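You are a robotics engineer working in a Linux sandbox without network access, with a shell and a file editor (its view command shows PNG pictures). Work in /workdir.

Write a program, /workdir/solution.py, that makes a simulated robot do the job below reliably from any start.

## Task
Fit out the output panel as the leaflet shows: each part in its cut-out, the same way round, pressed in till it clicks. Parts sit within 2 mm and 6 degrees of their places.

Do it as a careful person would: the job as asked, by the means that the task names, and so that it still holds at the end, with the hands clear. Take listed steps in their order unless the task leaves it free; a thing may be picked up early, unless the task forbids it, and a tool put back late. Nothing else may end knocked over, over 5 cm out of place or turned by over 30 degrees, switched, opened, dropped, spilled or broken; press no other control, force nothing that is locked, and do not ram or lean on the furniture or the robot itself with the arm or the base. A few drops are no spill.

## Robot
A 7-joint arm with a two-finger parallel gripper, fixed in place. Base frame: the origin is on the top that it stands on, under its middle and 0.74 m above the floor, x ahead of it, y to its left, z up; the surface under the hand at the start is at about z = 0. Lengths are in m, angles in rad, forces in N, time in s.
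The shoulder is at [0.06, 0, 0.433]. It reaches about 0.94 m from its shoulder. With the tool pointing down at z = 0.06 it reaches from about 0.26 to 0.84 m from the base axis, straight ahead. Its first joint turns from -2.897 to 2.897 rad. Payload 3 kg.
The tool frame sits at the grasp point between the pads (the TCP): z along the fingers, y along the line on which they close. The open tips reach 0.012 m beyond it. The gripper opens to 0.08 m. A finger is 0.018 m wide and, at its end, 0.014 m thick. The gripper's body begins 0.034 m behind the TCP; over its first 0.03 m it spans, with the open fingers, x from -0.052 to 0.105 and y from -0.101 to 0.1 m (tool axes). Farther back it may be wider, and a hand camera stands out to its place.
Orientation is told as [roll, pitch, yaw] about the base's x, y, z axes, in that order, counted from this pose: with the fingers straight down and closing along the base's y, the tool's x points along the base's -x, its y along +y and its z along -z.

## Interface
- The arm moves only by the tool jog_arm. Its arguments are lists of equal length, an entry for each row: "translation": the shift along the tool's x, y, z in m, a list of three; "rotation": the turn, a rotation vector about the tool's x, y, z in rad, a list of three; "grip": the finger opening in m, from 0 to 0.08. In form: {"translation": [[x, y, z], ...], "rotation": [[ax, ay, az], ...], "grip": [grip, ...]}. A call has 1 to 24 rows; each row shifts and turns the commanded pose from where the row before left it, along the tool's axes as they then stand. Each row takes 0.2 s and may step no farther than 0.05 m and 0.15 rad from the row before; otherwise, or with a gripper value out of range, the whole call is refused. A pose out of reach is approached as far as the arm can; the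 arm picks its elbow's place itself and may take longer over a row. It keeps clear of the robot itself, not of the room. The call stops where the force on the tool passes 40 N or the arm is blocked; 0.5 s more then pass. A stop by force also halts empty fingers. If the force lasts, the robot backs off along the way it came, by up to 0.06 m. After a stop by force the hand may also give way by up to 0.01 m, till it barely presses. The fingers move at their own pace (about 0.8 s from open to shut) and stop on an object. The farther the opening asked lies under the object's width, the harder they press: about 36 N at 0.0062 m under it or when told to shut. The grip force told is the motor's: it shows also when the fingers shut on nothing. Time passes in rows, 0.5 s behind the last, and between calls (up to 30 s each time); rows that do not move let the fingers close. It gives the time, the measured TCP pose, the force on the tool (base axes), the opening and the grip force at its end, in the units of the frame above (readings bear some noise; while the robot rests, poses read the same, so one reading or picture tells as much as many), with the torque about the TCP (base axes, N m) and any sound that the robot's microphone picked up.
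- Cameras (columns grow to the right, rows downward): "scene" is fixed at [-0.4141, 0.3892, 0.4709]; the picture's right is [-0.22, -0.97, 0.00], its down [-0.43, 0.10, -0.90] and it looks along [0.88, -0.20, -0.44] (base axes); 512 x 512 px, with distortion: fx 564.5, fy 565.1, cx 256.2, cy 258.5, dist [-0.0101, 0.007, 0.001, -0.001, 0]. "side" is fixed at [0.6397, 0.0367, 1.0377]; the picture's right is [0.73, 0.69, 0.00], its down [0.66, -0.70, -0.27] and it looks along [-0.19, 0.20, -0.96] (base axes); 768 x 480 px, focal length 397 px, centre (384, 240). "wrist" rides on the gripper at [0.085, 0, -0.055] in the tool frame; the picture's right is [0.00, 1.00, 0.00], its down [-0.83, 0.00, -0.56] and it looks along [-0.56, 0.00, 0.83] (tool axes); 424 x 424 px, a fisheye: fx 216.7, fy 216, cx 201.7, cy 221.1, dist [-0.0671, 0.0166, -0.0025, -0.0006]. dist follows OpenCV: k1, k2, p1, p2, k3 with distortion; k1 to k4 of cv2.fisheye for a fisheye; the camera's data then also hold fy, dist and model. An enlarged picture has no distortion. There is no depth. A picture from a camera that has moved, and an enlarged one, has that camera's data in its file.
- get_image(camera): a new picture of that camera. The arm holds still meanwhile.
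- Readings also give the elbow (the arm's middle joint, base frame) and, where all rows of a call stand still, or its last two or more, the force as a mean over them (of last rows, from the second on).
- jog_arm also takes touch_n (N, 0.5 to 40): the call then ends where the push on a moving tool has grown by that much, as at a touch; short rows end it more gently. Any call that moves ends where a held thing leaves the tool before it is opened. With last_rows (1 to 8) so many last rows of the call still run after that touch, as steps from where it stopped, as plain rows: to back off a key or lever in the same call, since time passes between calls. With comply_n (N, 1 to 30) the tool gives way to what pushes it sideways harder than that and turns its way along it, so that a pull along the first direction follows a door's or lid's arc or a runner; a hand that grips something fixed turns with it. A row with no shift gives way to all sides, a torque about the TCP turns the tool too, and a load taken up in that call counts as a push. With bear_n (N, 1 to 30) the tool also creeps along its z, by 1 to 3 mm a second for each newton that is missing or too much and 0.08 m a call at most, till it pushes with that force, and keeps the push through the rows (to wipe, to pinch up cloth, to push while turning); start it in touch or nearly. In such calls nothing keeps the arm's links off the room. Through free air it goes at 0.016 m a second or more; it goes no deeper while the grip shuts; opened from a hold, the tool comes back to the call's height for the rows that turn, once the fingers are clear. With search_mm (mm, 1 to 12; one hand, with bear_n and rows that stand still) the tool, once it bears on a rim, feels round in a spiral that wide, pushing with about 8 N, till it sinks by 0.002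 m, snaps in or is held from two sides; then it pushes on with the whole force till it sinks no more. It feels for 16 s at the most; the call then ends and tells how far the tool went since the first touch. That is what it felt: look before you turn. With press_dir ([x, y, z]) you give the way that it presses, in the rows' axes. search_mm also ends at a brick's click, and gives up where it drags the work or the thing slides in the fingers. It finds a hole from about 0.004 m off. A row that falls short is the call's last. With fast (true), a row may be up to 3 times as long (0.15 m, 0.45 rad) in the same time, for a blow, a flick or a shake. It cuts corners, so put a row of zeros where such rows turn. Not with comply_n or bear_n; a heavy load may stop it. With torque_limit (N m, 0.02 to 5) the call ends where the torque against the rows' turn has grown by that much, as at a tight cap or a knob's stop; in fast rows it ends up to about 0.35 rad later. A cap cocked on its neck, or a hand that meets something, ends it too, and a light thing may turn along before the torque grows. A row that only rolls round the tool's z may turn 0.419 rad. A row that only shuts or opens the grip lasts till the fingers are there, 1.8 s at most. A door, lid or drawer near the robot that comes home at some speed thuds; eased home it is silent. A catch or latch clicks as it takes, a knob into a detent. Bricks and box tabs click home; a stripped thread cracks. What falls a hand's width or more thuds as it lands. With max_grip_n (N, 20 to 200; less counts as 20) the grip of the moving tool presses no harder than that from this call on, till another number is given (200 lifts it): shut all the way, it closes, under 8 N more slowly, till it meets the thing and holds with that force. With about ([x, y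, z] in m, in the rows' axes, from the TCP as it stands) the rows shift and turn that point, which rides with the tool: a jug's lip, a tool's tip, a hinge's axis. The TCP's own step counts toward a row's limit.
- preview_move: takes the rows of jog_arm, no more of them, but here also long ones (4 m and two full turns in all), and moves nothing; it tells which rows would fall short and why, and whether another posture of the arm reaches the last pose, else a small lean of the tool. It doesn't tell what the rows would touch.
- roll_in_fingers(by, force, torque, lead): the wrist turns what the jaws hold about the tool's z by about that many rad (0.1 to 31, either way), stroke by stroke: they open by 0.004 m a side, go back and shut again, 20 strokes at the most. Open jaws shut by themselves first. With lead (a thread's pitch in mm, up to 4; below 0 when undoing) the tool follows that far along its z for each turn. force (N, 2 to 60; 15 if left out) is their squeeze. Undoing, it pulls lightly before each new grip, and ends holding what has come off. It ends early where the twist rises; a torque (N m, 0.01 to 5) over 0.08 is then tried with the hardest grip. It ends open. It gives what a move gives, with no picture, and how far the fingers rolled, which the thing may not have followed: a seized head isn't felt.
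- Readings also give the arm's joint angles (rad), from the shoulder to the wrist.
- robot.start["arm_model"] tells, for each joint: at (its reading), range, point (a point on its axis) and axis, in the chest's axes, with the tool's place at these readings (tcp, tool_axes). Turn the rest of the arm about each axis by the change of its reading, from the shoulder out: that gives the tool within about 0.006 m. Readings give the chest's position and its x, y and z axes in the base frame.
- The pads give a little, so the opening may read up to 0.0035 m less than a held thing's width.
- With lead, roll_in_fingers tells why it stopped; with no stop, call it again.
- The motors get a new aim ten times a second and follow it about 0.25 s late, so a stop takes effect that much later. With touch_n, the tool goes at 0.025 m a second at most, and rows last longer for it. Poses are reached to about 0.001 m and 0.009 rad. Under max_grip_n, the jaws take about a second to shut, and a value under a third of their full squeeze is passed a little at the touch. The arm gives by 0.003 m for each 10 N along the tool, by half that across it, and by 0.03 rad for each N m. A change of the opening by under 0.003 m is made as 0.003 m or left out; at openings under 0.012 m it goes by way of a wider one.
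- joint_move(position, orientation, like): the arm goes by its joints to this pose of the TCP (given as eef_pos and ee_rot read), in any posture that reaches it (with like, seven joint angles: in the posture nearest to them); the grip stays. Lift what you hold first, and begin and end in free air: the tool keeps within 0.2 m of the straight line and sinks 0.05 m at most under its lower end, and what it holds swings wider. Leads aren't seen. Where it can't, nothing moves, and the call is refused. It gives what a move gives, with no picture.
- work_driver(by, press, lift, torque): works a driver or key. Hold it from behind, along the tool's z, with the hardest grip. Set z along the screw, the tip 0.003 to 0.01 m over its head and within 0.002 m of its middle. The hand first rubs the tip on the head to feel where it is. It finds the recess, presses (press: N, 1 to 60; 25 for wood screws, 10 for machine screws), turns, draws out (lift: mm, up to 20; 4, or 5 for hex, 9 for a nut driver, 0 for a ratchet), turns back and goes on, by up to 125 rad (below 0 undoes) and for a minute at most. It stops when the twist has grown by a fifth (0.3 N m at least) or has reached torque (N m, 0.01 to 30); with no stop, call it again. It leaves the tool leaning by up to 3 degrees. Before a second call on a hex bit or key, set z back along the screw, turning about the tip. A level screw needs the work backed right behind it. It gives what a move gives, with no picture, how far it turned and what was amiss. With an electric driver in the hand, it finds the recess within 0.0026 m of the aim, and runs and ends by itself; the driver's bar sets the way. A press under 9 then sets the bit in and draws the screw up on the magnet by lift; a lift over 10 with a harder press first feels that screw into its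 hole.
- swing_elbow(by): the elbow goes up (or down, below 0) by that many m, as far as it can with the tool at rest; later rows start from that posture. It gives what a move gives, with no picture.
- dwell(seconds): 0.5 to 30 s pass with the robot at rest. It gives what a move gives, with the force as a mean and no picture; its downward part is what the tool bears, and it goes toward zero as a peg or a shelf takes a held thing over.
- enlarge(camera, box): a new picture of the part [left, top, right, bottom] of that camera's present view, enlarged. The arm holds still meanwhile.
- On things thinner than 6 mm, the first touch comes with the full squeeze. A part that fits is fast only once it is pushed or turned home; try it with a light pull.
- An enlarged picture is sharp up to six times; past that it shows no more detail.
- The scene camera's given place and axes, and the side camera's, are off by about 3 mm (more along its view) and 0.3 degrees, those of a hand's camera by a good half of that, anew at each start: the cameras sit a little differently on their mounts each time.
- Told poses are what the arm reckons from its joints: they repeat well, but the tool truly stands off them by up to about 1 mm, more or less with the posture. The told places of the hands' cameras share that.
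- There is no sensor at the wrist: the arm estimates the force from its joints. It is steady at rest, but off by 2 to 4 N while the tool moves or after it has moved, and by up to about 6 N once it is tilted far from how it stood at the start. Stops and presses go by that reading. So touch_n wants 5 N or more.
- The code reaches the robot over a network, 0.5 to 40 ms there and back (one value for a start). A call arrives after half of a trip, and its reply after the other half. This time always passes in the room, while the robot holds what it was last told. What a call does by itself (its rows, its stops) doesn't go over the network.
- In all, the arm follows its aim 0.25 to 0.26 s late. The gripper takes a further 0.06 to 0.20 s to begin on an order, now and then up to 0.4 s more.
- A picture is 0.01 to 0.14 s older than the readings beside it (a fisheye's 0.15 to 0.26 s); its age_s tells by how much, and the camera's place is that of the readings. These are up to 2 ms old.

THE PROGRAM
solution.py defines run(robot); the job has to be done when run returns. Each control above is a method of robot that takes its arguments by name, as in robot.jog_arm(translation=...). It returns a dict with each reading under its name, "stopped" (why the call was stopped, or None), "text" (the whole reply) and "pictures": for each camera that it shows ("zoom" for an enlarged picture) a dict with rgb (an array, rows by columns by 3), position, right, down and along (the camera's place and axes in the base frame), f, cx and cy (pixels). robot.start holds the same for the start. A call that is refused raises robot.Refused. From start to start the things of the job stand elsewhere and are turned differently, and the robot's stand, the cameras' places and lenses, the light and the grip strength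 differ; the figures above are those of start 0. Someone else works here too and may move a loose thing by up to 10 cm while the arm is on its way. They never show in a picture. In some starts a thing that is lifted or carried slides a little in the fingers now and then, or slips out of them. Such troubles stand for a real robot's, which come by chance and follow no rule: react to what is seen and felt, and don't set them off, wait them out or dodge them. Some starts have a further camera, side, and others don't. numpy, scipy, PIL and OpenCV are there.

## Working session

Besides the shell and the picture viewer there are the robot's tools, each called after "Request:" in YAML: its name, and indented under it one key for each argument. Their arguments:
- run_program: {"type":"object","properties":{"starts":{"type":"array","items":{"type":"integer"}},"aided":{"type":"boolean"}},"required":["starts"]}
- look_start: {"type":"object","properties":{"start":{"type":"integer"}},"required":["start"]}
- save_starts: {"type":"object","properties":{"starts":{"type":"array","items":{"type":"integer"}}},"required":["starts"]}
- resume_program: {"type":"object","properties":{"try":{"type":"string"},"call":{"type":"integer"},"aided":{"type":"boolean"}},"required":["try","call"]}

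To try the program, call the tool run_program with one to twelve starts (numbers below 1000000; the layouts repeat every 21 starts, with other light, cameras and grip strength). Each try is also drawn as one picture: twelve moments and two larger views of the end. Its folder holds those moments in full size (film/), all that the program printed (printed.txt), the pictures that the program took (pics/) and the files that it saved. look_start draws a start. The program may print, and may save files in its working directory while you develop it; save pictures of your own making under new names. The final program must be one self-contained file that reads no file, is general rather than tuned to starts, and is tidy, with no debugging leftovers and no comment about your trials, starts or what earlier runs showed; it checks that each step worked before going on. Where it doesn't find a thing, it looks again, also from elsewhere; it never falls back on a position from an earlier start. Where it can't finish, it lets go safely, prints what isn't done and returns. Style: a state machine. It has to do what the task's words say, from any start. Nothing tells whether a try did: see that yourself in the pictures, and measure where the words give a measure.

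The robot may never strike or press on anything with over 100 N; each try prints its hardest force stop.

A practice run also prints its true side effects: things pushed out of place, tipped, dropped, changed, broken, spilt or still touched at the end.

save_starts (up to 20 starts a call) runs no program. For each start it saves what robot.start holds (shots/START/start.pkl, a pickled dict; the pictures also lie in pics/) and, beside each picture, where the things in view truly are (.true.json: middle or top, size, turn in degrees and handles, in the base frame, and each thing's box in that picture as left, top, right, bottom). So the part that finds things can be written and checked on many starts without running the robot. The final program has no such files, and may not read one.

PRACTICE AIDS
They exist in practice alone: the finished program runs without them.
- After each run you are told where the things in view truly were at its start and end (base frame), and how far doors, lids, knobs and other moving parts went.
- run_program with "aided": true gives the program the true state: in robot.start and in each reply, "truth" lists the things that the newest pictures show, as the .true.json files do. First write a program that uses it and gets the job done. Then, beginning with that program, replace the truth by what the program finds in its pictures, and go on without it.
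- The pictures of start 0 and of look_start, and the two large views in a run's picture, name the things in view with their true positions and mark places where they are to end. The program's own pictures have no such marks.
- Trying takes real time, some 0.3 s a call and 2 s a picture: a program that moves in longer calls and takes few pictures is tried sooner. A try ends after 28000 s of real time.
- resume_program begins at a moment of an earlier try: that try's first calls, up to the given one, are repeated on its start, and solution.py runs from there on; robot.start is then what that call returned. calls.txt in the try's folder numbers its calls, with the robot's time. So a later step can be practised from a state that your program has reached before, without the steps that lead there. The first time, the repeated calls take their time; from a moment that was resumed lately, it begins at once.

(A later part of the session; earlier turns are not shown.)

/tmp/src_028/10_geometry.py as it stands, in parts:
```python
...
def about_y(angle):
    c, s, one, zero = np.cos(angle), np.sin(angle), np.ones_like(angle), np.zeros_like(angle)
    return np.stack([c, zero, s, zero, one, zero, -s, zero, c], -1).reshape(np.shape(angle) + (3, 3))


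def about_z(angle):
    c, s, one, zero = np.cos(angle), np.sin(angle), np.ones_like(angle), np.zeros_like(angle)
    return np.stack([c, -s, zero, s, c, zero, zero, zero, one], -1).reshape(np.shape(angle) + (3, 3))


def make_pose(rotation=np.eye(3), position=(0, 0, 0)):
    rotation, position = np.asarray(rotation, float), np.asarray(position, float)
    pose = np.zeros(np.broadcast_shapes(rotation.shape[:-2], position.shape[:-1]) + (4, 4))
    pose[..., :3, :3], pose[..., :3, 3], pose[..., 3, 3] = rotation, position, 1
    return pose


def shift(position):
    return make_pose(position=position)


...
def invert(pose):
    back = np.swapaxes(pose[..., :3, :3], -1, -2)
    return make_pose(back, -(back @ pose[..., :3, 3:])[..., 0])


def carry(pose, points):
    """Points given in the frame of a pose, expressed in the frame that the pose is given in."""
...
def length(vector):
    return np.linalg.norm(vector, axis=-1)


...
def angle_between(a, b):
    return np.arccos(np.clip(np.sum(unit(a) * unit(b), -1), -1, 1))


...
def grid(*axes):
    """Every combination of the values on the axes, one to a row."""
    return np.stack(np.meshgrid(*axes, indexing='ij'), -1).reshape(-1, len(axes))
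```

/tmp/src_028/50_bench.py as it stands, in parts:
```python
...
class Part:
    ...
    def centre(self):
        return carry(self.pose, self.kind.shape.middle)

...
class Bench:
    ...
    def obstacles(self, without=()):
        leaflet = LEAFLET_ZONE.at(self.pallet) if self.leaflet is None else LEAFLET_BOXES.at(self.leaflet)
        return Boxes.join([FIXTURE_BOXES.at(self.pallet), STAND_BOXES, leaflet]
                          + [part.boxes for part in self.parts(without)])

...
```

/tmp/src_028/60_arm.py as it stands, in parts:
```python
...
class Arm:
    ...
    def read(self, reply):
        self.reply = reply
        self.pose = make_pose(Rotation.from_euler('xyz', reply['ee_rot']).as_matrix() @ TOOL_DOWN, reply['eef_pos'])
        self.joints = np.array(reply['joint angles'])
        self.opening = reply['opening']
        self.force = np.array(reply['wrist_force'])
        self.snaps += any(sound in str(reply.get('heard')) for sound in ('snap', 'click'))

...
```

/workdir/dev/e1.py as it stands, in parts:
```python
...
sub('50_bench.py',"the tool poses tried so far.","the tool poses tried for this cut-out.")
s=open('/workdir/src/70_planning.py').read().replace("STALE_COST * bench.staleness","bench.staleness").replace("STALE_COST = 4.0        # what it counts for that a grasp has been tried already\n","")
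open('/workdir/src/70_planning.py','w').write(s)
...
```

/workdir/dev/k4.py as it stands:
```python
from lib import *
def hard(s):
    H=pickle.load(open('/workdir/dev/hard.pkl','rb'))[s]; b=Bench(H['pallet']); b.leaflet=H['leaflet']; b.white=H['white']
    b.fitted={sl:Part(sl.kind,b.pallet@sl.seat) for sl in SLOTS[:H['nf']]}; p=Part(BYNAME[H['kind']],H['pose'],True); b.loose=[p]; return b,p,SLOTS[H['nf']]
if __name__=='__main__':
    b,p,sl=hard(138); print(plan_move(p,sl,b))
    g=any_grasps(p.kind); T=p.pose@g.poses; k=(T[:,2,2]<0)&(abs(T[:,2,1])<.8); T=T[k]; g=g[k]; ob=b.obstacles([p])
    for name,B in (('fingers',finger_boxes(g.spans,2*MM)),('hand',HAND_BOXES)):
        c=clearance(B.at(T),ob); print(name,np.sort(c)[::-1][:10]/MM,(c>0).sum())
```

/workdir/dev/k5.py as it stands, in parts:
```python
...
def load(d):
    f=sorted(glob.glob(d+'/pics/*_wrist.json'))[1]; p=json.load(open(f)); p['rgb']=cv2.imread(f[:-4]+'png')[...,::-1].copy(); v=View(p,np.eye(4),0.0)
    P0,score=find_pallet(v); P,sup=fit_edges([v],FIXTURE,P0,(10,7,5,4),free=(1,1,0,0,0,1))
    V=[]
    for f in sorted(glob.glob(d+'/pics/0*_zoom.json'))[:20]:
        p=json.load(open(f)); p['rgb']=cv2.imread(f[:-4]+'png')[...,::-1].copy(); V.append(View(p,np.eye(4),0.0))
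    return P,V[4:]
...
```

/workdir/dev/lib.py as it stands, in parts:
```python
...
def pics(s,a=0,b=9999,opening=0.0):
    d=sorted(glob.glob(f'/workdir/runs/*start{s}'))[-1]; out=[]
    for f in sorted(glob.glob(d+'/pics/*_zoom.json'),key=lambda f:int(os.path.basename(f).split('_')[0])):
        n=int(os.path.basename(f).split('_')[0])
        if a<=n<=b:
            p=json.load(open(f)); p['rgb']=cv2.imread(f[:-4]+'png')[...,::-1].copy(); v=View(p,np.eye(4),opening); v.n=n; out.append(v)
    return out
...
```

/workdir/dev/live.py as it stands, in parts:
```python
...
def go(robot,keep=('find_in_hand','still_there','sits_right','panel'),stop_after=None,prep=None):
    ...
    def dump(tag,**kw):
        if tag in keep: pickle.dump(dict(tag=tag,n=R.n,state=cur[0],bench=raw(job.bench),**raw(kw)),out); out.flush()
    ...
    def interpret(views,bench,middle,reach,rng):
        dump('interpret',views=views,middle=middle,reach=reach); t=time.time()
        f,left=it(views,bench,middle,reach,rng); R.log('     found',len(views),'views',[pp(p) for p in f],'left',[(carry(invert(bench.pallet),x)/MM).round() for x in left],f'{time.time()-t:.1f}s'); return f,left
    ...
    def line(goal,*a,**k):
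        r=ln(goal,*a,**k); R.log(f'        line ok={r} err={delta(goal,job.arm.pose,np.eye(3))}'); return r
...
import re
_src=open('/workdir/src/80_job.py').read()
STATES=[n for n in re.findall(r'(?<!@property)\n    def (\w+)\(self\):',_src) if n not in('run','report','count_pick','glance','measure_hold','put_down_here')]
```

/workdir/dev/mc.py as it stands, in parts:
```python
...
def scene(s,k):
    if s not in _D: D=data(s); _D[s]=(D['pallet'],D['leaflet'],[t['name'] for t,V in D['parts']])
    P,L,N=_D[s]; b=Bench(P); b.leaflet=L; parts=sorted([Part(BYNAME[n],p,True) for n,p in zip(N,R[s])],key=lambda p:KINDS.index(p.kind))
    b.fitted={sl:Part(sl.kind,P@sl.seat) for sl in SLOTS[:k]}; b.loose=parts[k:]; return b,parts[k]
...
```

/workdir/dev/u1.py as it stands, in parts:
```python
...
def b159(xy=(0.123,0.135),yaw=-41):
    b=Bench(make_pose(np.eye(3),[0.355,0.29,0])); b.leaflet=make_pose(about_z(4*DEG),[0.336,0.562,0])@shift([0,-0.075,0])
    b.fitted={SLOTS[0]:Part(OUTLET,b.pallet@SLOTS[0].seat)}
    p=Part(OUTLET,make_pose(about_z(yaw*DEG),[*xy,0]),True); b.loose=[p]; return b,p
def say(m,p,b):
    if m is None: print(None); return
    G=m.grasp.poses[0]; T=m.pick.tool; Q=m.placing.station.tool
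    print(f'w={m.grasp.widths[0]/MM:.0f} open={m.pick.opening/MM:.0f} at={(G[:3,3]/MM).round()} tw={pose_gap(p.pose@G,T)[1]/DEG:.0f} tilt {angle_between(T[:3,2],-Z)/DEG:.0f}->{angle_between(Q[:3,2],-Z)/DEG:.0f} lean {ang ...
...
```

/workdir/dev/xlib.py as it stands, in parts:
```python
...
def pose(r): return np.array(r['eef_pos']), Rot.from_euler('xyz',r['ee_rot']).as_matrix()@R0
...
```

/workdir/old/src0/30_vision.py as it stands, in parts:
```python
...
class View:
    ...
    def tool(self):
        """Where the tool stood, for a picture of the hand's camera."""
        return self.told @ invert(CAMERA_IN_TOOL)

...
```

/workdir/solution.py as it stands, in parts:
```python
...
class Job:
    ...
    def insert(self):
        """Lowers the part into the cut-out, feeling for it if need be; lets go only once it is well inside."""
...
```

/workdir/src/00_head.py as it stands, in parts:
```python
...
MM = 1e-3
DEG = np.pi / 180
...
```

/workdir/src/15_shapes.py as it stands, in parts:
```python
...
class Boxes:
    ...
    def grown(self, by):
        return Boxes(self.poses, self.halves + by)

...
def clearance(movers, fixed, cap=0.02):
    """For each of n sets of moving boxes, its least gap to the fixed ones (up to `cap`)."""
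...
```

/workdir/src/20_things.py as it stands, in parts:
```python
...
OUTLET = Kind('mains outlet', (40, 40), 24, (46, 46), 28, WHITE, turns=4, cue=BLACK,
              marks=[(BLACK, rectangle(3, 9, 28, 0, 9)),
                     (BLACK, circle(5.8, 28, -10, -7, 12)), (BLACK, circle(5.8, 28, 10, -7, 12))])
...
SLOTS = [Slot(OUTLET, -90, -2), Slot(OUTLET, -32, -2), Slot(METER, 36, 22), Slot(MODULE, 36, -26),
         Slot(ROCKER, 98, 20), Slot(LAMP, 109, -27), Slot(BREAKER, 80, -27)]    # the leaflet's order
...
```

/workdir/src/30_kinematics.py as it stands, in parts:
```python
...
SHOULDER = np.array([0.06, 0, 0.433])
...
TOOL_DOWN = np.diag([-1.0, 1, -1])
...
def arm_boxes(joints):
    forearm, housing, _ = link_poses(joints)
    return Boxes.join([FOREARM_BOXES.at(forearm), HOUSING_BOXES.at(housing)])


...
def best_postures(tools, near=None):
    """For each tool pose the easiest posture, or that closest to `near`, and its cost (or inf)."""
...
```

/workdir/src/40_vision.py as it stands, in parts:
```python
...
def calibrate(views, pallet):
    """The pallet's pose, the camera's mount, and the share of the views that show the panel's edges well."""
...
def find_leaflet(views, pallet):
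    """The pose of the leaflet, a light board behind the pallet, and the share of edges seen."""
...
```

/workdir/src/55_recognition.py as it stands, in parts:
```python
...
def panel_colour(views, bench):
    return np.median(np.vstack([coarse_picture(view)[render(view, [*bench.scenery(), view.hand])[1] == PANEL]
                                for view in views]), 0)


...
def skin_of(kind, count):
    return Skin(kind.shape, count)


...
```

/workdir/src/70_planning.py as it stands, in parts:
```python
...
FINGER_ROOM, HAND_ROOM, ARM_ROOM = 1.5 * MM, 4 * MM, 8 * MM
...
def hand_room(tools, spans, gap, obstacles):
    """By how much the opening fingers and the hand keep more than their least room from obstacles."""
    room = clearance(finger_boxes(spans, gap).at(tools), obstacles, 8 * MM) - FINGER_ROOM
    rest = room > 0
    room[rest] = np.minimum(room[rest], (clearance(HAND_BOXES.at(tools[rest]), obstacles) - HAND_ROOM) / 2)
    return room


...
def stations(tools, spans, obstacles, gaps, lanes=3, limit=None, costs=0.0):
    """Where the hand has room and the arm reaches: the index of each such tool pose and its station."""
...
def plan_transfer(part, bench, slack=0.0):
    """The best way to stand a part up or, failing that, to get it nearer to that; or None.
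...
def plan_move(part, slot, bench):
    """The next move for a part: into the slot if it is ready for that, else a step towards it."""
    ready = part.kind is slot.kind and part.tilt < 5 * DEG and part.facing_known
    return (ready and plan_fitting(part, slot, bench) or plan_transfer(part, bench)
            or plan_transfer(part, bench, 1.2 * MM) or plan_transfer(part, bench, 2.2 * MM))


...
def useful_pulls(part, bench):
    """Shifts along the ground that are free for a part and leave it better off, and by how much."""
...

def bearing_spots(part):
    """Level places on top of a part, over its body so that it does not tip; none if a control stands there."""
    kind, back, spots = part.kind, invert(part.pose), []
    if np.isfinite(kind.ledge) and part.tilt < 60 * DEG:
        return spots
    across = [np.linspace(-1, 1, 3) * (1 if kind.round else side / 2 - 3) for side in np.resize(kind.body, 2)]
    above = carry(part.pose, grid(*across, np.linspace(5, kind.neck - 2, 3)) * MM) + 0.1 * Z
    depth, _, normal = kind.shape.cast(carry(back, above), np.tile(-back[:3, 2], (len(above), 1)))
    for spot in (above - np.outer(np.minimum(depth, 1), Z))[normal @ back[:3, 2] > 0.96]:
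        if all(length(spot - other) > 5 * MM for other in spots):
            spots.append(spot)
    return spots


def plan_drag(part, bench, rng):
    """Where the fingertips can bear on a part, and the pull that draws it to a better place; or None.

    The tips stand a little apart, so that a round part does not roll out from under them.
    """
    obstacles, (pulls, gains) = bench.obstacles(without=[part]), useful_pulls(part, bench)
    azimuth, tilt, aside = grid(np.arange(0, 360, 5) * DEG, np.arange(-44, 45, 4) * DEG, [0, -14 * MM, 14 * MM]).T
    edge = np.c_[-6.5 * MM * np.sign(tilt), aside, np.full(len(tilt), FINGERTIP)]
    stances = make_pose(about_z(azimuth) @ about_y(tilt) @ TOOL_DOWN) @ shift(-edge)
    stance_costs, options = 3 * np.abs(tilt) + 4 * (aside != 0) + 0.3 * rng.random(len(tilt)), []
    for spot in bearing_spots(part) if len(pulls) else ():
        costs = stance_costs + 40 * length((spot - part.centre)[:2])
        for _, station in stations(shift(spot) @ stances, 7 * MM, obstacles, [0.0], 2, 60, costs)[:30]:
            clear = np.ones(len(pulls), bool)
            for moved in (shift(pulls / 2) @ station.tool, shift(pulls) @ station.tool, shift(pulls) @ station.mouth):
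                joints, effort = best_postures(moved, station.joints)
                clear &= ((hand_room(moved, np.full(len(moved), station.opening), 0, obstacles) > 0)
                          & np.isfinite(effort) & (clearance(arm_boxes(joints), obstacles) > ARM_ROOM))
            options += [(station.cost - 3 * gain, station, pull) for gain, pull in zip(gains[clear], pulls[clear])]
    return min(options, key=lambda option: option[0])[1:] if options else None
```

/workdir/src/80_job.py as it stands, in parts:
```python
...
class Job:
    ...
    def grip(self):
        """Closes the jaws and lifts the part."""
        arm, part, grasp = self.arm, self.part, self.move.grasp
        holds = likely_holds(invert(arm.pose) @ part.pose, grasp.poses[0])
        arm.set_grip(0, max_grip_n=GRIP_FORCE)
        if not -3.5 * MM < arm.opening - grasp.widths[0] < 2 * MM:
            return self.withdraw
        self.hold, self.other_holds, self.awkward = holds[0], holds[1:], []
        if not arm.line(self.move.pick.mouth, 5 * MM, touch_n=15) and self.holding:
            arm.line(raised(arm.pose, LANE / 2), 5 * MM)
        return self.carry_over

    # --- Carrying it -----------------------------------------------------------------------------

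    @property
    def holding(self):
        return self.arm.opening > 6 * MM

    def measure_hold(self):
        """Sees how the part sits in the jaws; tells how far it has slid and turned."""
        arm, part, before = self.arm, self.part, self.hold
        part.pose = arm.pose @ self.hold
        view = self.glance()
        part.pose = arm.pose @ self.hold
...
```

```bash
cd /workdir; export OMP_NUM_THREADS=1 OPENBLAS_NUM_THREADS=1; for s in 12 33 54 75 96 117 138; do for d in runs/*_start$s; do [ -f $d/printed.txt ] && echo "$d: $(tail -n 2 $d/printed.txt | tr '\n' '|' | cut -c1-300)"; done; done; cd dev; cat > u2.py <<'E'
from u1 import *
V=pics(159,10,28); print([v.n for v in V])
b,p=b159()
pallet,mount,share=calibrate(V,b.pallet); print(pallet[:3,3],mount[:3,3],share); b.pallet=pallet; b.fitted={}; b.loose=[]
white=panel_colour(V,b)
L=pics(159,5,9)
for v in L: v.pose=v.told@mount
leaf,sup=find_leaflet(L,pallet); print(leaf[:3,3],sup)
H=pickle.load(open('hard.pkl','rb'))
b.white=white; b.leaflet=leaf; b.fitted={SLOTS[0]:Part(OUTLET,b.pallet@SLOTS[0].seat)}
for a,c in ((145,152),(161,181),(204,211),(215,221),(236,245),(264,270),(428,435)):
    V=pics(159,a,c)
    for v in V: v.pose=v.told@mount
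    b.loose=[]
    f,_=interpret(V,b,np.array([0.14,0.14,0.02]),(60,60),np.random.default_rng(0))
    for q in f: print(a,q.kind.name,q.centre.round(4),round(q.tilt/DEG),np.arctan2(q.pose[1,0],q.pose[0,0])/DEG)
    if a==215: H[159]=dict(pallet=pallet,leaflet=leaf,white=white,nf=1,kind='mains outlet',pose=f[0].pose,mount=mount)
pickle.dump(H,open('hard.pkl','wb'))
E
python u2.py
```

```text
runs/009_start12: cal 0.8874080175274336 [ 1.273  0.138 -2.678] [ 0.355  0.29  -0.001]|7 [3, 3, 3, 3, 3, 3, 3] 123.19911193847656|
runs/014_start54: Not fitted: reset breaker|outF0 outT25 outF0 metF1 modT94 modT84 modF1 swiT171 swiT85 swiF0 lamT50 slid(-6,7,11|0.9) lamF1 breT85 slid(-2,1,-2|0.9) breT84 breT84 breT83 breT84 breT84 breT83 breT83 breT84 breT84 breT84 breT84 breT84 breT84 slid(-4,5,8|0.9) LET_GO real=1224|
runs/018_start75: All parts are fitted.|outF0 outT25 slid(0,0,7|1.0) outF0 metF1 modT94 modT83 modF0 swiT170 swiT85 swiF0 lamT50 lamF1 breT85 slid(-2,2,6|0.9) breT84 breF1 real=684|
runs/023_start96: All parts are fitted.|outF0 outT25 outF0 metF1 modT94 modT83 modF0 swiT170 swiT85 LOSE@inspect swiT84 swiF0 lamT50 lamF2 breT84 slid(1,-4,2|0.2) LOSE@carry_over breT84 breF0 real=850|
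runs/028_start117: All parts are fitted.|outF0 outT25 outF0 metF1 modT94 modT83 modF0 swiT171 swiT85 swiF1 lamT50 slid(-4,1,8|0.9) lamF0 breT84 breT84 breF2 real=708|
runs/029_start138: Cannot go on: the hand cannot get at the mains outlet|Not fitted: mains outlet, volt meter, charging module, rocker switch, pilot lamp, reset breaker|
runs/031_start138: Not fitted: volt meter, charging module, rocker switch, pilot lamp, reset breaker|LOSE@inspect LOSE@inspect outT0 WITHDRAW LOSE@inspect outT0 LOSE@carry_over outT82 outF0 real=496|
[12, 13, 16, 17, 21, 22, 26, 27]
[0.355 0.29  0.   ] [ 0.    -0.    -0.002] 1.0
[ 0.351  0.465 -0.   ] 0.624325842488913
145 mains outlet [0.172 0.157 0.023] 25 -37.59873429697649
161 mains outlet [0.124 0.131 0.014] 0 -39.03152373456674
204 mains outlet [0.123 0.131 0.014] 0 -39.00244734973355
215 mains outlet [0.124 0.131 0.014] 0 -39.09910932153974
236 mains outlet [0.124 0.13  0.014] 0 -41.295254679280546
264 mains outlet [0.123 0.131 0.014] 0 -41.22419928897881
428 mains outlet [0.123 0.135 0.013] 0 -41.08728645772125
```

```bash
cd /workdir; cat > dev/resume_159.py <<'E'
import sys; sys.path.insert(0,'/workdir/dev')
import live, lib, pickle, k4
from lib import *
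def run(robot):
    s=159
    H=pickle.load(open('/workdir/dev/hard.pkl','rb'))[s]; b,p,sl=k4.hard(s)
    robot.start.setdefault('pictures',{}); robot.start['pictures']['wrist']=robot.get_image(camera='wrist')['pictures']['wrist']
    def prep(job):
        job.bench=b; job.part=p; job.arm.mount=H['mount']; job.arm.grip=job.arm.opening; job.regions=[]
        job.rise=lambda: job.inspect
        lib.PICKS_PER_PART=4
    live.go(robot,stop_after=H['nf']+1,prep=prep)
E
cp dev/resume_159.py solution.py
```

```text
(no output)
```

Request:
resume_program:
  try: "038_start159"
  call: 184

```text
start 159: the program ran to its end; ended at 361 s after 100 calls; force stops 0; side effects: none; picture: runs/039_start159/film.png
truly, at the start (base frame, m): mains outlet middle [0.019, 0.326, 0.028], turned 3.0 degrees; mains outlet middle [0.171, 0.157, 0.024], turned -38.0 degrees; volt meter middle [0.694, 0.362, 0.027], turned -96.0 degrees; charging module middle [0.705, 0.273, 0.019], turned 157.0 degrees; rocker switch middle [0.621, 0.147, 0.014], turned -111.0 degrees; reset breaker middle [0.512, 0.263, 0.024], turned -177.0 degrees; pilot lamp middle [0.629, 0.42, 0.015], turned -19.0 degrees; panel leaflet middle [0.336, 0.562, 0.133], turned 4.0 degrees; output panel middle [0.355, 0.29, 0.042], turned 0.0 degrees
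truly, at the end (base frame, m): mains outlet middle [0.265, 0.288, 0.038], turned 0.0 degrees; mains outlet middle [0.123, 0.131, 0.014], turned -42.0 degrees; volt meter middle [0.694, 0.362, 0.027], turned -96.0 degrees; charging module middle [0.705, 0.273, 0.019], turned 157.0 degrees; rocker switch middle [0.621, 0.147, 0.014], turned -111.0 degrees; reset breaker middle [0.512, 0.263, 0.024], turned -178.0 degrees; pilot lamp middle [0.629, 0.42, 0.015], turned -19.0 degrees; output panel middle [0.355, 0.29, 0.042], turned 0.0 degrees; output panel pallet middle [0.355, 0.29, 0.023], turned 0.0 degrees; panel leaflet middle [0.336, 0.562, 0.133], turned 4.0 degrees
Cannot go on: too many tries at the mains outlet
Not fitted: mains outlet, volt meter, charging module, rocker switch, pilot lamp, reset breaker
DRAG DRAG outT0 WITHDRAW outT0 WITHDRAW EXC LET_GO real=117
```

```bash
cd /workdir; cut -c1-230 runs/039_start159/log.txt | grep -v joint_move | head -90
```

```text
== inspect real=0 #0 outlet(-231.2,-159.8,13.7 t0)
  #2 dwell t=211.3 real=1+0.6 {'seconds': 0.5} [0.2046, 0.21, 0.1247] F=[2.0, -0.5, 0.0] op=0.0607 {'mean force': [2.01, -0.4, -0.15]}
  #3 enlarge t=None real=1+0.5 {'camera': 'wrist', 'box': [159, 179, 244, 263]} None F=None op=None {'4.83 times; it has an f, cx and cy of its own': ''}
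  #5 dwell t=214.2 real=3+0.8 {'seconds': 0.5} [0.2971, 0.0833, 0.1625] F=[0.5, 2.2, -0.2] op=0.0607 {'mean force': [0.46, 2.22, -0.16]}
  #6 enlarge t=None real=4+0.5 {'camera': 'wrist', 'box': [169, 189, 234, 255]} None F=None op=None {'6.28 times; it has an f, cx and cy of its own': ''}
  #8 dwell t=216.9 real=5+0.6 {'seconds': 0.5} [0.2344, 0.1591, 0.1244] F=[2.1, 0.1, 1.4] op=0.0607 {'mean force': [2.07, 0.12, 1.37]}
  #9 enlarge t=None real=6+0.5 {'camera': 'wrist', 'box': [158, 181, 243, 264]} None F=None op=None {'4.83 times; it has an f, cx and cy of its own': ''}
     found 3 views ['outlet(-231.4,-159.8,13.7 t0)'] left [] 1.4s
== plan real=8 #9 outlet(-231.4,-159.8,13.7 t0)
== drag real=9 #9 outlet(-231.4,-159.8,13.7 t0)
     drag tilt 44 part in tool [ 1.  -2.5 38.6] axis [ 0.69 -0.   -0.72] pull [ 43. -25.   0.] axis [ 0. -0.  1.]
  #10 jog_arm t=222.5 real=9+3.0 {'n': 1, 'g': 0.007} [0.2335, 0.1593, 0.1248] F=[2.0, 1.2, 1.1] op=0.0076 {'mean force': [2.08, 0.41, 1.27]}
  #12 dwell t=228.3 real=15+0.8 {'seconds': 0.5} [0.1929, 0.1328, 0.084] F=[2.1, 2.3, 2.1] op=0.0076 {'mean force': [2.08, 2.35, 2.21]}
  #13 enlarge t=None real=16+0.5 {'camera': 'wrist', 'box': [145, 146, 256, 256]} None F=None op=None {'3.53 times; it has an f, cx and cy of its own': ''}
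     fit part n=1 free=110000 d=[ 0.06 -0.19  0.06  0.   -0.   -0.  ] sup=0.95
     still_there True 15/118
  #14 jog_arm t=231.3 real=17+1.7 {'touch_n': 10, 'n': 12, 'g': 0.007} [0.154, 0.133, 0.0444] F=[0.9, 1.5, -0.2] op=0.0076 
        line ok=True err=[-0.39  0.07  0.04 -0.08  0.    0.08]
  #15 jog_arm t=232.1 real=18+0.5 {'n': 1, 'g': 0.007} [0.1545, 0.1334, 0.0428] F=[0.5, 1.6, 0.5] op=0.0076 
        line ok=True err=[ 0.11  0.47 -0.06 -0.08 -0.05  0.08]
  #16 jog_arm t=232.8 real=19+0.6 {'n': 1, 'g': 0.007} [0.1551, 0.1332, 0.0418] F=[1.6, 1.5, 4.3] op=0.0076 
        line ok=True err=[ 0.74  0.42  0.94 -0.08 -0.05  0.08]
  #17 jog_arm t=233.6 real=19+0.7 {'n': 1, 'g': 0.007} [0.1554, 0.133, 0.041] F=[3.0, 3.2, 10.1] op=0.008 
        line ok=True err=[ 1.25  0.3   2.14  0.   -0.05  0.11]
  #18 jog_arm t=237.5 real=20+2.7 {'touch_n': 15, 'n': 17, 'g': 0.007} [0.1976, 0.1074, 0.0396] F=[-0.4, 3.8, 0.6] op=0.0076 
        line ok=True err=[ 0.15 -0.3   0.74 -0.08  0.    0.08]
  #19 jog_arm t=240.7 real=23+1.8 {'n': 13, 'g': 0.007} [0.2394, 0.1073, 0.0837] F=[-0.5, 2.8, -1.4] op=0.0076 
        line ok=True err=[ 0.12 -0.1   0.94 -0.   -0.11  0.  ]
== inspect real=25 #19 outlet(-209.8,-172.5,13.7 t0)
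  #21 dwell t=246.6 real=28+0.5 {'seconds': 0.5} [0.1908, 0.1634, 0.0958] F=[1.7, -0.9, 0.1] op=0.0076 {'mean force': [1.76, -0.92, 0.06]}
  #22 enlarge t=None real=28+0.4 {'camera': 'wrist', 'box': [148, 168, 257, 276]} None F=None op=None {'3.69 times; it has an f, cx and cy of its own': ''}
  #24 dwell t=249.2 real=30+0.5 {'seconds': 0.5} [0.2593, 0.1172, 0.1244] F=[0.2, 2.7, -0.8] op=0.0076 {'mean force': [0.17, 2.7, -0.88]}
  #25 enlarge t=None real=30+0.4 {'camera': 'wrist', 'box': [160, 180, 244, 264]} None F=None op=None {'4.88 times; it has an f, cx and cy of its own': ''}
  #29 dwell t=256.3 real=34+0.9 {'seconds': 0.5} [0.1896, 0.129, 0.1079] F=[2.4, 0.5, 0.7] op=0.0076 {'mean force': [2.4, 0.66, 0.75]}
  #30 enlarge t=None real=35+0.5 {'camera': 'wrist', 'box': [146, 167, 255, 275]} None F=None op=None {'3.69 times; it has an f, cx and cy of its own': ''}
     found 3 views ['outlet(-231.3,-160.2,13.9 t0)'] left [] 0.5s
== plan real=36 #30 outlet(-231.3,-160.2,13.9 t0)
== drag real=37 #30 outlet(-231.3,-160.2,13.9 t0)
     drag tilt 44 part in tool [ 1.  -2.1 38.7] axis [ 0.69 -0.   -0.72] pull [ 43. -25.   0.] axis [ 0. -0.  1.]
  #31 jog_arm t=259.3 real=38+1.6 {'n': 1, 'g': 0.007} [0.1896, 0.129, 0.1079] F=[2.3, 0.7, 0.7] op=0.0076 {'mean force': [2.4, 0.62, 0.72]}
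  #35 dwell t=266.7 real=43+0.6 {'seconds': 0.5} [0.1932, 0.132, 0.0843] F=[1.2, 1.4, -0.1] op=0.0076 {'mean force': [1.25, 1.3, -0.12]}
  #36 enlarge t=None real=44+0.6 {'camera': 'wrist', 'box': [146, 146, 256, 256]} None F=None op=None {'3.56 times; it has an f, cx and cy of its own': ''}
     fit part n=1 free=110000 d=[ 0.46 -0.06  0.45  0.   -0.   -0.  ] sup=0.95
     still_there True 4/118
  #37 jog_arm t=269.8 real=44+1.8 {'touch_n': 10, 'n': 12, 'g': 0.007} [0.1546, 0.1325, 0.0442] F=[2.1, 2.2, 2.0] op=0.0076 
        line ok=True err=[ 0.64  0.29 -0.39  0.   -0.11  0.  ]
  #38 jog_arm t=270.6 real=46+0.8 {'n': 1, 'g': 0.007} [0.1548, 0.1324, 0.0431] F=[2.1, 2.3, 2.0] op=0.0076 
        line ok=True err=[ 0.84  0.19  0.01  0.   -0.11  0.  ]
  #39 jog_arm t=271.3 real=47+0.6 {'n': 1, 'g': 0.007} [0.1553, 0.1323, 0.0419] F=[1.8, 2.3, 3.8] op=0.0076 
        line ok=True err=[ 1.59  0.14  0.81  0.   -0.17  0.  ]
  #40 jog_arm t=272.1 real=48+0.7 {'n': 1, 'g': 0.007} [0.155, 0.1324, 0.0412] F=[3.2, 4.2, 8.2] op=0.0078 
        line ok=True err=[ 1.69  0.27  2.11  0.08 -0.17  0.04]
  #41 jog_arm t=276.0 real=48+2.8 {'touch_n': 15, 'n': 17, 'g': 0.007} [0.1967, 0.1067, 0.0399] F=[-0.6, 2.2, -1.1] op=0.0076 
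        line ok=True err=[ 0.09 -0.43  0.81  0.   -0.11  0.  ]
  #42 jog_arm t=279.1 real=51+1.8 {'n': 13, 'g': 0.007} [0.2395, 0.1065, 0.0842] F=[-0.4, 1.0, -1.7] op=0.0076 
        line ok=True err=[ 1.12 -0.2   1.14  0.   -0.11  0.  ]
== inspect real=53 #42 outlet(-210.3,-172.8,13.9 t0)
  #44 dwell t=285.0 real=56+0.6 {'seconds': 0.5} [0.1906, 0.1622, 0.0963] F=[2.0, -0.6, -0.6] op=0.0076 {'mean force': [2.02, -0.57, -0.64]}
  #45 enlarge t=None real=56+0.8 {'camera': 'wrist', 'box': [147, 167, 256, 275]} None F=None op=None {'3.69 times; it has an f, cx and cy of its own': ''}
  #47 dwell t=287.6 real=58+0.6 {'seconds': 0.5} [0.2585, 0.117, 0.1246] F=[-0.6, 2.2, -0.8] op=0.0076 {'mean force': [-0.61, 2.23, -0.71]}
  #48 enlarge t=None real=58+0.4 {'camera': 'wrist', 'box': [160, 180, 244, 264]} None F=None op=None {'4.88 times; it has an f, cx and cy of its own': ''}
  #52 dwell t=296.3 real=63+0.6 {'seconds': 0.5} [0.189, 0.1288, 0.1084] F=[1.5, 1.8, -0.6] op=0.0076 {'mean force': [1.4, 1.77, -0.5]}
  #53 enlarge t=None real=64+0.5 {'camera': 'wrist', 'box': [146, 168, 256, 275]} None F=None op=None {'3.65 times; it has an f, cx and cy of its own': ''}
     found 3 views ['outlet(-231.6,-161.0,13.6 t0)'] left [] 0.5s
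== plan real=65 #53 outlet(-231.6,-161.0,13.6 t0)
== reach real=66 #53 outlet(-231.6,-161.0,13.6 t0)
     move T0 w=46 open=78 at=[ 3.  0. 28.] tw=45 tilt 60->56 lean 4 to [ 121. -165.    1.] cost 18.6+2.9 lane=[0.9 0.  0.5]
  #54 jog_arm t=298.9 real=66+1.4 {'n': 1, 'g': 0.0783} [0.189, 0.1288, 0.1084] F=[1.4, 1.7, -0.6] op=0.078 {'mean force': [1.41, 1.78, -0.53]}
  #58 dwell t=306.6 real=71+0.6 {'seconds': 0.5} [0.1796, 0.133, 0.0575] F=[1.1, 2.3, -0.7] op=0.078 {'mean force': [1.25, 2.29, -0.68]}
  #59 enlarge t=None real=72+0.4 {'camera': 'wrist', 'box': [139, 171, 262, 292]} None F=None op=None {'3.18 times; it has an f, cx and cy of its own': ''}
     fit part n=1 free=110000 d=[-0.01  0.21 -0.02  0.    0.   -0.  ] sup=0.87
     still_there True 175/419
  #60 jog_arm t=307.5 real=72+0.5 {'n': 1, 'g': 0.0783} [0.166, 0.1323, 0.0504] F=[1.9, 2.3, 0.8] op=0.078 
        line ok=True err=[-0.19  0.16  0.38 -0.09  0.14 -0.08]
  #61 jog_arm t=310.0 real=73+1.5 {'touch_n': 10, 'n': 10, 'g': 0.0783} [0.1269, 0.1309, 0.0278] F=[3.3, 1.1, 2.6] op=0.078 
        line ok=True err=[-0.26  0.55  0.12 -0.06  0.14 -0.01]
  #62 dwell t=311.1 real=74+1.4 {'seconds': 0.5} [0.1274, 0.1308, 0.0278] F=[3.1, 1.0, 1.6] op=0.078 {'mean force': [3.11, 0.9, 1.79]}
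  #63 enlarge t=None real=76+0.4 {'camera': 'wrist', 'box': [126, 215, 274, 376]} None F=None op=None {'1.93 times; it has an f, cx and cy of its own': ''}
     fit part n=1 free=110000 d=[0. 0. 0. 0. 0. 0.] sup=0.00
     fit part n=2 free=111000 d=[-0.35  0.    0.32  0.    0.   -0.  ] sup=0.87
     still_there True 0/0
== grip real=76 #63 outlet(-231.7,-160.8,13.1 t0)
  #64 jog_arm t=313.2 real=76+2.0 {'max_grip_n': 30.0, 'n': 1, 'g': 0.0} [0.1273, 0.1309, 0.0278] F=[3.1, 0.9, 1.8] op=0.0637 {'mean force': [3.03, 0.96, 1.55]}
== withdraw real=78 #64 outlet(-231.7,-160.8,13.1 t0)
  #65 jog_arm t=314.2 real=78+1.2 {'n': 1, 'g': 0.0783} [0.1274, 0.1309, 0.0278] F=[3.1, 0.9, 1.7] op=0.0787 {'mean force': [3.05, 0.91, 1.68]}
  #66 jog_arm t=315.3 real=79+0.8 {'n': 3, 'g': 0.0783} [0.1796, 0.1325, 0.0578] F=[0.7, 1.4, -0.9] op=0.0787 
        line ok=True err=[ 0.41 -0.04  0.34 -0.03  0.14 -0.18]
== inspect real=80 #66 outlet(-231.7,-160.8,13.1 t0)
  #69 dwell t=322.8 real=84+0.9 {'seconds': 0.5} [0.1814, 0.2277, 0.1241] F=[2.0, -0.9, 0.4] op=0.0787 {'mean force': [1.98, -1.0, 0.42]}
  #70 enlarge t=None real=85+0.5 {'camera': 'wrist', 'box': [159, 179, 243, 264]} None F=None op=None {'4.82 times; it has an f, cx and cy of its own': ''}
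```

```bash
cd /workdir/dev; export OMP_NUM_THREADS=1 OPENBLAS_NUM_THREADS=1; cat ed.py; python - <<'E'
from ed import *
P='/workdir/src/70_planning.py'; J='/workdir/src/80_job.py'
def rep(f,a,b):
    s=open(f).read(); assert s.count(a)==1,(a,s.count(a)); open(f,'w').write(s.replace(a,b))
rep(P,'''def bearing_spots(part):''','''def can_pull(station, pulls, obstacles):
    """Which of the pulls the hand can make from a station, and then leave along the station's lane."""
    clear = np.ones(len(pulls), bool)
    for moved in (shift(pulls / 2) @ station.tool, shift(pulls) @ station.tool, shift(pulls) @ station.mouth):
        joints, effort = best_postures(moved, station.joints)
        clear &= ((hand_room(moved, np.full(len(moved), station.opening), 0, obstacles) > 0)
                  & np.isfinite(effort) & (clearance(arm_boxes(joints), obstacles) > ARM_ROOM))
    return clear


def plan_tow(part, station, bench):
    """The best pull along the ground for a part that the jaws hold at a station, or None."""
    pulls, gains = useful_pulls(part, bench)
    clear = can_pull(station, pulls, bench.obstacles(without=[part])) if len(pulls) else []
    return pulls[clear][gains[clear].argmax()] if any(clear) else None


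def bearing_spots(part):''')
rep(P,'''            clear = np.ones(len(pulls), bool)
            for moved in (shift(pulls / 2) @ station.tool, shift(pulls) @ station.tool, shift(pulls) @ station.mouth):
                joints, effort = best_postures(moved, station.joints)
                clear &= ((hand_room(moved, np.full(len(moved), station.opening), 0, obstacles) > 0)
                          & np.isfinite(effort) & (clearance(arm_boxes(joints), obstacles) > ARM_ROOM))
            options +=''','''            clear = can_pull(station, pulls, obstacles)
            options +=''')
rep(J,'''        if not -3.5 * MM < arm.opening - grasp.widths[0] < 2 * MM:
            return self.withdraw
''','''        if not -3.5 * MM < arm.opening - grasp.widths[0] < 2 * MM:
            span = np.ptp(carry(holds[-1], part.kind.shape.corners)[:, 1])
            return self.tow if grasp.widths[0] < arm.opening < span + 2 * MM else self.withdraw
''')
rep(J,'''        return self.carry_over

    # --- Carrying it''','''        return self.carry_over

    def tow(self):
        """Draws a part that the jaws have caught askew along the ground, to where they can take it square."""
        arm, part, pick = self.arm, self.part, self.move.pick
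        pull, start = plan_tow(part, pick, self.bench), arm.pose
        if pull is not None:
            arm.line(shift(pull + 1 * MM * Z) @ arm.aim, 3 * MM, touch_n=15)
            moved = shift((arm.pose - start)[:3, 3])
            part.pose, pick.mouth = moved @ part.pose, moved @ pick.mouth
        return self.withdraw

    # --- Carrying it''')
E
python k4.py; python - <<'E'
from u1 import *
import k4
for s in (138,159):
    b,p,sl=k4.hard(s); m=plan_move(p,sl,b); say(m,p,b)
    if m: print(plan_tow(p,m.pick,b))
b,p=b159(); m=plan_move(p,SLOTS[1],b); say(m,p,b); print(plan_tow(p,m.pick,b))
E
```

```text
def sub(f,a,b):
    f='/workdir/src/'+f; s=open(f).read(); assert s.count(a)==1,(f,s.count(a),a); open(f,'w').write(s.replace(a,b))
def between(f,a,b,new):
    f='/workdir/src/'+f; s=open(f).read(); assert s.count(a)==1,(f,s.count(a),a); i=s.index(a); j=s.index(b,i+len(a)) if b else len(s); open(f,'w').write(s[:i]+new+s[j:])
None
fingers [11.686 11.686 11.666 11.666 11.615 11.615 11.608 11.608 11.553 11.553] 1866
hand [-10.649 -10.649 -10.796 -12.286 -14.392 -14.428 -14.465 -15.149 -15.149 -15.149] 0
None
None
w=46 open=78 at=[ 3.  0. 28.] tw=45 tilt 60->56 lean 4 cost 18.6+2.9 lane=[0.9 0.1 0.5] y=[-0.07  1.    0.  ] z=[-0.86 -0.06 -0.5 ] tcp=[0.127 0.136 0.028]
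None
```

```bash
cd /workdir/dev; export OMP_NUM_THREADS=1 OPENBLAS_NUM_THREADS=1; cat k8_0.txt k8_1.txt | cut -c1-150; cat > u3.py <<'E'
from u1 import *
import k4, mc
def pinches(part):
    azimuth, tilt, out, up = grid(np.arange(0, 360, 6) * DEG, np.arange(-66, 67, 6) * DEG, np.arange(0, 25, 4) * MM, [-4*MM, 2*MM, 8*MM, 14*MM]).T
    level = make_pose(about_z(azimuth), part.centre + np.outer(up, Z))
    tools = level @ shift(np.outer(out * np.sign(tilt), X)) @ make_pose(about_y(tilt) @ TOOL_DOWN)
    x, y, z = np.moveaxis(carry(invert(tools) @ part.pose, skin_of(part.kind, 400).points.T) / MM, -1, 0)
    def extent(wide, deep):
        within = (np.abs(x) < wide) & (z < deep)
        return np.where(within, y, np.inf).min(1), np.where(within, y, -np.inf).max(1)
    (low, high), (far_low, far_high) = extent(6, 10), extent(11, 15)
    ok = np.isfinite(low)
    with np.errstate(invalid='ignore'):
        ok &= (high - low > 8) & (far_high - high < 3.5) & (low - far_low < 3.5) & (far_high-far_low<74)
        mid = (far_high + far_low) / 2
    return tools[ok] @ shift(np.outer(mid[ok]*MM, Y)), (far_high - far_low)[ok] * MM, (3*np.abs(tilt)+100*out+ (far_high-far_low-high+low)*.5)[ok]
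def plan_pinch(part,bench,slack=0):
    obstacles,(pulls,gains)=bench.obstacles([part]).grown(-slack),useful_pulls(part,bench)
    if not len(pulls): return None
    tools,spans,costs=pinches(part); options=[]
    for _,st in stations(tools,spans,obstacles,[2*MM],3,100,costs)[:30]:
        clear=can_pull(st,pulls,obstacles)
        options+=[(st.cost-3*g,st,p) for g,p in zip(gains[clear],pulls[clear])]
    return min(options,key=lambda o:o[0])[1:] if options else None
def sim(b,p,sl):
    out=[]
    for k in range(3):
        t=time.time(); d=plan_pinch(p,b) or plan_pinch(p,b,1.5*MM); t=time.time()-t
        if not d: return out+['NOPINCH']
        st,pull=d; out.append(f'tilt{angle_between(st.tool[:3,2],-Z)/DEG:.0f} op{st.opening/MM:.0f} pull{(pull@b.pallet[:3,:3]/MM)[:2].round()} c{st.cost:.1f} {t:.0f}s'); p.pose=shift(pull)@p.pose
        if plan_transfer(p,b): return out+['OK']
    return out+['NEVER']
if __name__=='__main__':
  if sys.argv[1]=='hard':
    for s in (127,85,138,159): print(s,sim(*k4.hard(s)))
  else:
    C=pickle.load(open('mc.pkl','rb'))
    for i in [14,32,36,50,51,62,66,67,72,139,140,169,171,207,213,217,227,257,276,327,342,343,354,367,371,380,389,446,448,456,472,479,492,506,512,515,532,540,550,553,579,584,590,593,595][int(sys.argv[1])::2]:
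        s,k,p=C[i]; b,part=mc.scene(s,k); part.pose=p
        print(i,s,part.kind.name.split()[-1],f't{part.tilt/DEG:.0f}',(carry(invert(b.pallet),part.centre)/MM).round()[:2],(part.centre/MM).round()[:2],f'{length(part.centre-SHOULDER):.3f}',*(['PLAN'] if plan_move(part,SLOTS[k],b) else sim(b,part,SLOTS[k])),flush=True)
E
python u3.py hard
```

```text
14 8 switch t85 [421. -11.] 0.971 NODRAG
36 1 switch t0 [259. 221.] 0.915 tilt44 pull[-13. -48.] c5.4 1s OK
51 14 switch t0 [348. 144.] 0.956 NODRAG
66 8 meter t0 [236. 228.] 0.881 tilt36 pull[-13. -48.] c4.9 3s OK
72 13 switch t85 [394. 161.] 0.965 tilt40 pull[-50.   0.] c5.5 4s OK
140 13 switch t85 [435.  52.] 0.968 tilt40 pull[-43. -25.] c5.7 4s OK
171 1 lamp t86 [275. 230.] 0.935 NODRAG
213 19 switch t0 [411. 183.] 0.984 NODRAG
227 18 module t180 [378. 151.] 0.967 NODRAG
276 6 module t84 [452.  25.] 0.968 NODRAG
342 14 switch t0 [262. 223.] 0.919 NODRAG
354 2 switch t170 [439.  40.] 0.967 tilt40 pull[-50.  -0.] c5.6 4s OK
371 4 meter t83 [441. 128.] 0.982 NODRAG
389 14 switch t0 [323. 163.] 0.942 tilt44 pull[-29.   8.] c5.4 1s tilt40 pull[-30.  -0.] c4.6 1s NODRAG
448 8 meter t0 [266. 228.] 0.904 tilt44 pull[-13. -48.] c5.4 3s OK
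472 9 meter t0 [241. 208.] 0.898 tilt40 pull[ -8. -29.] c4.4 3s OK
492 7 module t84 [436. -18.] 0.971 NODRAG
512 10 switch t85 [449. -52.] 0.971 NODRAG
532 7 switch t85 [323. 173.] 0.952 tilt44 pull[-15.  -4.] c7.0 2s NODRAG
550 7 switch t85 [295. 163.] 0.926 NODRAG
579 18 lamp t86 [427. -17.] 0.977 NODRAG
590 9 meter t0 [355. 171.] 0.973 tilt44 pull[-48. -13.] c6.0 4s OK
595 1 lamp t86 [344. 164.] 0.964 NODRAG
32 18 meter t0 [417. -45.] 0.963 tilt36 pull[-13. -48.] c5.1 6s OK
50 2 switch t170 [446.  97.] 0.986 NODRAG
62 14 switch t0 [341. 172.] 0.961 NODRAG
67 4 meter t83 [441.  88.] 0.967 NODRAG
139 1 switch t0 [248. 216.] 0.904 NODRAG
169 4 meter t83 [413. 161.] 0.972 tilt40 pull[-13. -48.] c5.3 5s OK
207 7 module t84 [446. -90.] 0.963 tilt36 pull[-43.  25.] c5.0 5s OK
217 8 switch t85 [414.  60.] 0.978 NODRAG
257 13 module t84 [446.  -4.] 0.966 NODRAG
327 19 switch t0 [310. 235.] 0.936 NODRAG
343 1 breaker t84 [401. -76.] 0.953 NODRAG
367 10 switch t85 [431. -30.] 0.962 tilt44 pull[-43. -25.] c4.9 5s OK
380 9 meter t0 [337. 188.] 0.965 tilt44 pull[-21. -21.] c6.0 4s OK
446 21 breaker t84 [196. 225.] 0.858 tilt32 pull[ 25. -43.] c5.0 1s OK
456 18 module t180 [381. 146.] 0.969 NODRAG
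479 3 module t180 [436.  15.] 0.965 tilt40 pull[-43. -25.] c5.0 5s OK
506 10 switch t85 [436.  32.] 0.984 NODRAG
515 7 switch t85 [410.  52.] 0.970 NODRAG
540 14 switch t0 [326. 149.] 0.940 tilt44 pull[-48.  13.] c5.1 1s OK
553 13 module t84 [448. -55.] 0.960 tilt36 pull[-48. -13.] c5.0 5s OK
584 2 switch t170 [424.  61.] 0.959 tilt36 pull[-43. -25.] c4.7 5s OK
593 7 module t84 [435. -26.] 0.968 NODRAG
127 ['NOPINCH']
85 ['NOPINCH']
138 ['tilt60 op58 pull[ 35. -35.] c9.5 2s', 'OK']
159 ['tilt60 op66 pull[ 43. -25.] c6.4 3s', 'OK']/workdir/dev/u3.py:16: RuntimeWarning: invalid value encountered in subtract
  return tools[ok] @ shift(np.outer(mid[ok]*MM, Y)), (far_high - far_low)[ok] * MM, (3*np.abs(tilt)+100*out+ (far_high-far_low-high+low)*.5)[ok]
```

```bash
cd /workdir/dev; export OMP_NUM_THREADS=1 OPENBLAS_NUM_THREADS=1; (python u3.py 0 > u3_0.txt 2>/dev/null & python u3.py 1 > u3_1.txt 2>/dev/null; wait); cat u3_0.txt u3_1.txt | cut -c1-170
```

```text
14 8 switch t85 [421. -11.] [926. 129.] 0.971 NOPINCH
36 1 switch t0 [259. 221.] [764. 410.] 0.915 NOPINCH
51 14 switch t0 [348. 144.] [854. 332.] 0.956 NOPINCH
66 8 meter t0 [236. 228.] [741. 368.] 0.881 NOPINCH
72 13 switch t85 [394. 161.] [ 402. -798.] 0.965 NOPINCH
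140 13 switch t85 [435.  52.] [ 293. -840.] 0.968 NOPINCH
171 1 lamp t86 [275. 230.] [780. 419.] 0.935 NOPINCH
213 19 switch t0 [411. 183.] [816. 474.] 0.984 NOPINCH
227 18 module t180 [378. 151.] [882. 291.] 0.967 NOPINCH
276 6 module t84 [452.  25.] [907. 215.] 0.968 NOPINCH
342 14 switch t0 [262. 223.] [768. 412.] 0.919 NOPINCH
354 2 switch t170 [439.  40.] [ 795. -469.] 0.967 NOPINCH
371 4 meter t83 [441. 128.] [ 894. -304.] 0.982 NOPINCH
389 14 switch t0 [323. 163.] [829. 351.] 0.942 NOPINCH
448 8 meter t0 [266. 228.] [771. 368.] 0.904 NOPINCH
472 9 meter t0 [241. 208.] [746. 399.] 0.898 NOPINCH
492 7 module t84 [436. -18.] [890. 274.] 0.971 NOPINCH
512 10 switch t85 [449. -52.] [904. 239.] 0.971 NOPINCH
532 7 switch t85 [323. 173.] [777. 464.] 0.952 NOPINCH
550 7 switch t85 [295. 163.] [748. 455.] 0.926 NOPINCH
579 18 lamp t86 [427. -17.] [932. 123.] 0.977 NOPINCH
590 9 meter t0 [355. 171.] [860. 361.] 0.973 NOPINCH
595 1 lamp t86 [344. 164.] [849. 353.] 0.964 NOPINCH
32 18 meter t0 [417. -45.] [921.  95.] 0.963 NOPINCH
50 2 switch t170 [446.  97.] [ 841. -434.] 0.986 NOPINCH
62 14 switch t0 [341. 172.] [847. 360.] 0.961 NOPINCH
67 4 meter t83 [441.  88.] [ 866. -331.] 0.967 tilt36 op49 pull[-35. -35.] c7.4 2s OK
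139 1 switch t0 [248. 216.] [753. 406.] 0.904 NOPINCH
169 4 meter t83 [413. 161.] [ 898. -260.] 0.972 NOPINCH
207 7 module t84 [446. -90.] [901. 202.] 0.963 tilt36 op34 pull[-25. -43.] c8.3 2s OK
217 8 switch t85 [414.  60.] [919. 200.] 0.978 NOPINCH
257 13 module t84 [446.  -4.] [ 237. -850.] 0.966 NOPINCH
327 19 switch t0 [310. 235.] [714. 525.] 0.936 NOPINCH
343 1 breaker t84 [401. -76.] [906. 113.] 0.953 NOPINCH
367 10 switch t85 [431. -30.] [886. 262.] 0.962 tilt42 op36 pull[-25. -43.] c7.9 2s OK
380 9 meter t0 [337. 188.] [842. 378.] 0.965 NOPINCH
446 21 breaker t84 [196. 225.] [601. 515.] 0.858 tilt48 op44 pull[ 21. -21.] c8.5 1s OK
456 18 module t180 [381. 146.] [886. 286.] 0.969 NOPINCH
479 3 module t180 [436.  15.] [891. 256.] 0.965 tilt36 op21 pull[-43. -25.] c7.6 2s OK
506 10 switch t85 [436.  32.] [890. 323.] 0.984 NOPINCH
515 7 switch t85 [410.  52.] [864. 344.] 0.970 NOPINCH
540 14 switch t0 [326. 149.] [832. 337.] 0.940 tilt36 op37 pull[-50.  -0.] c6.8 1s OK
553 13 module t84 [448. -55.] [ 186. -853.] 0.960 tilt42 op32 pull[-48. -13.] c7.8 2s OK
584 2 switch t170 [424.  61.] [ 800. -444.] 0.959 tilt36 op34 pull[-43. -25.] c5.8 2s OK
593 7 module t84 [435. -26.] [889. 266.] 0.968 NOPINCH
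```

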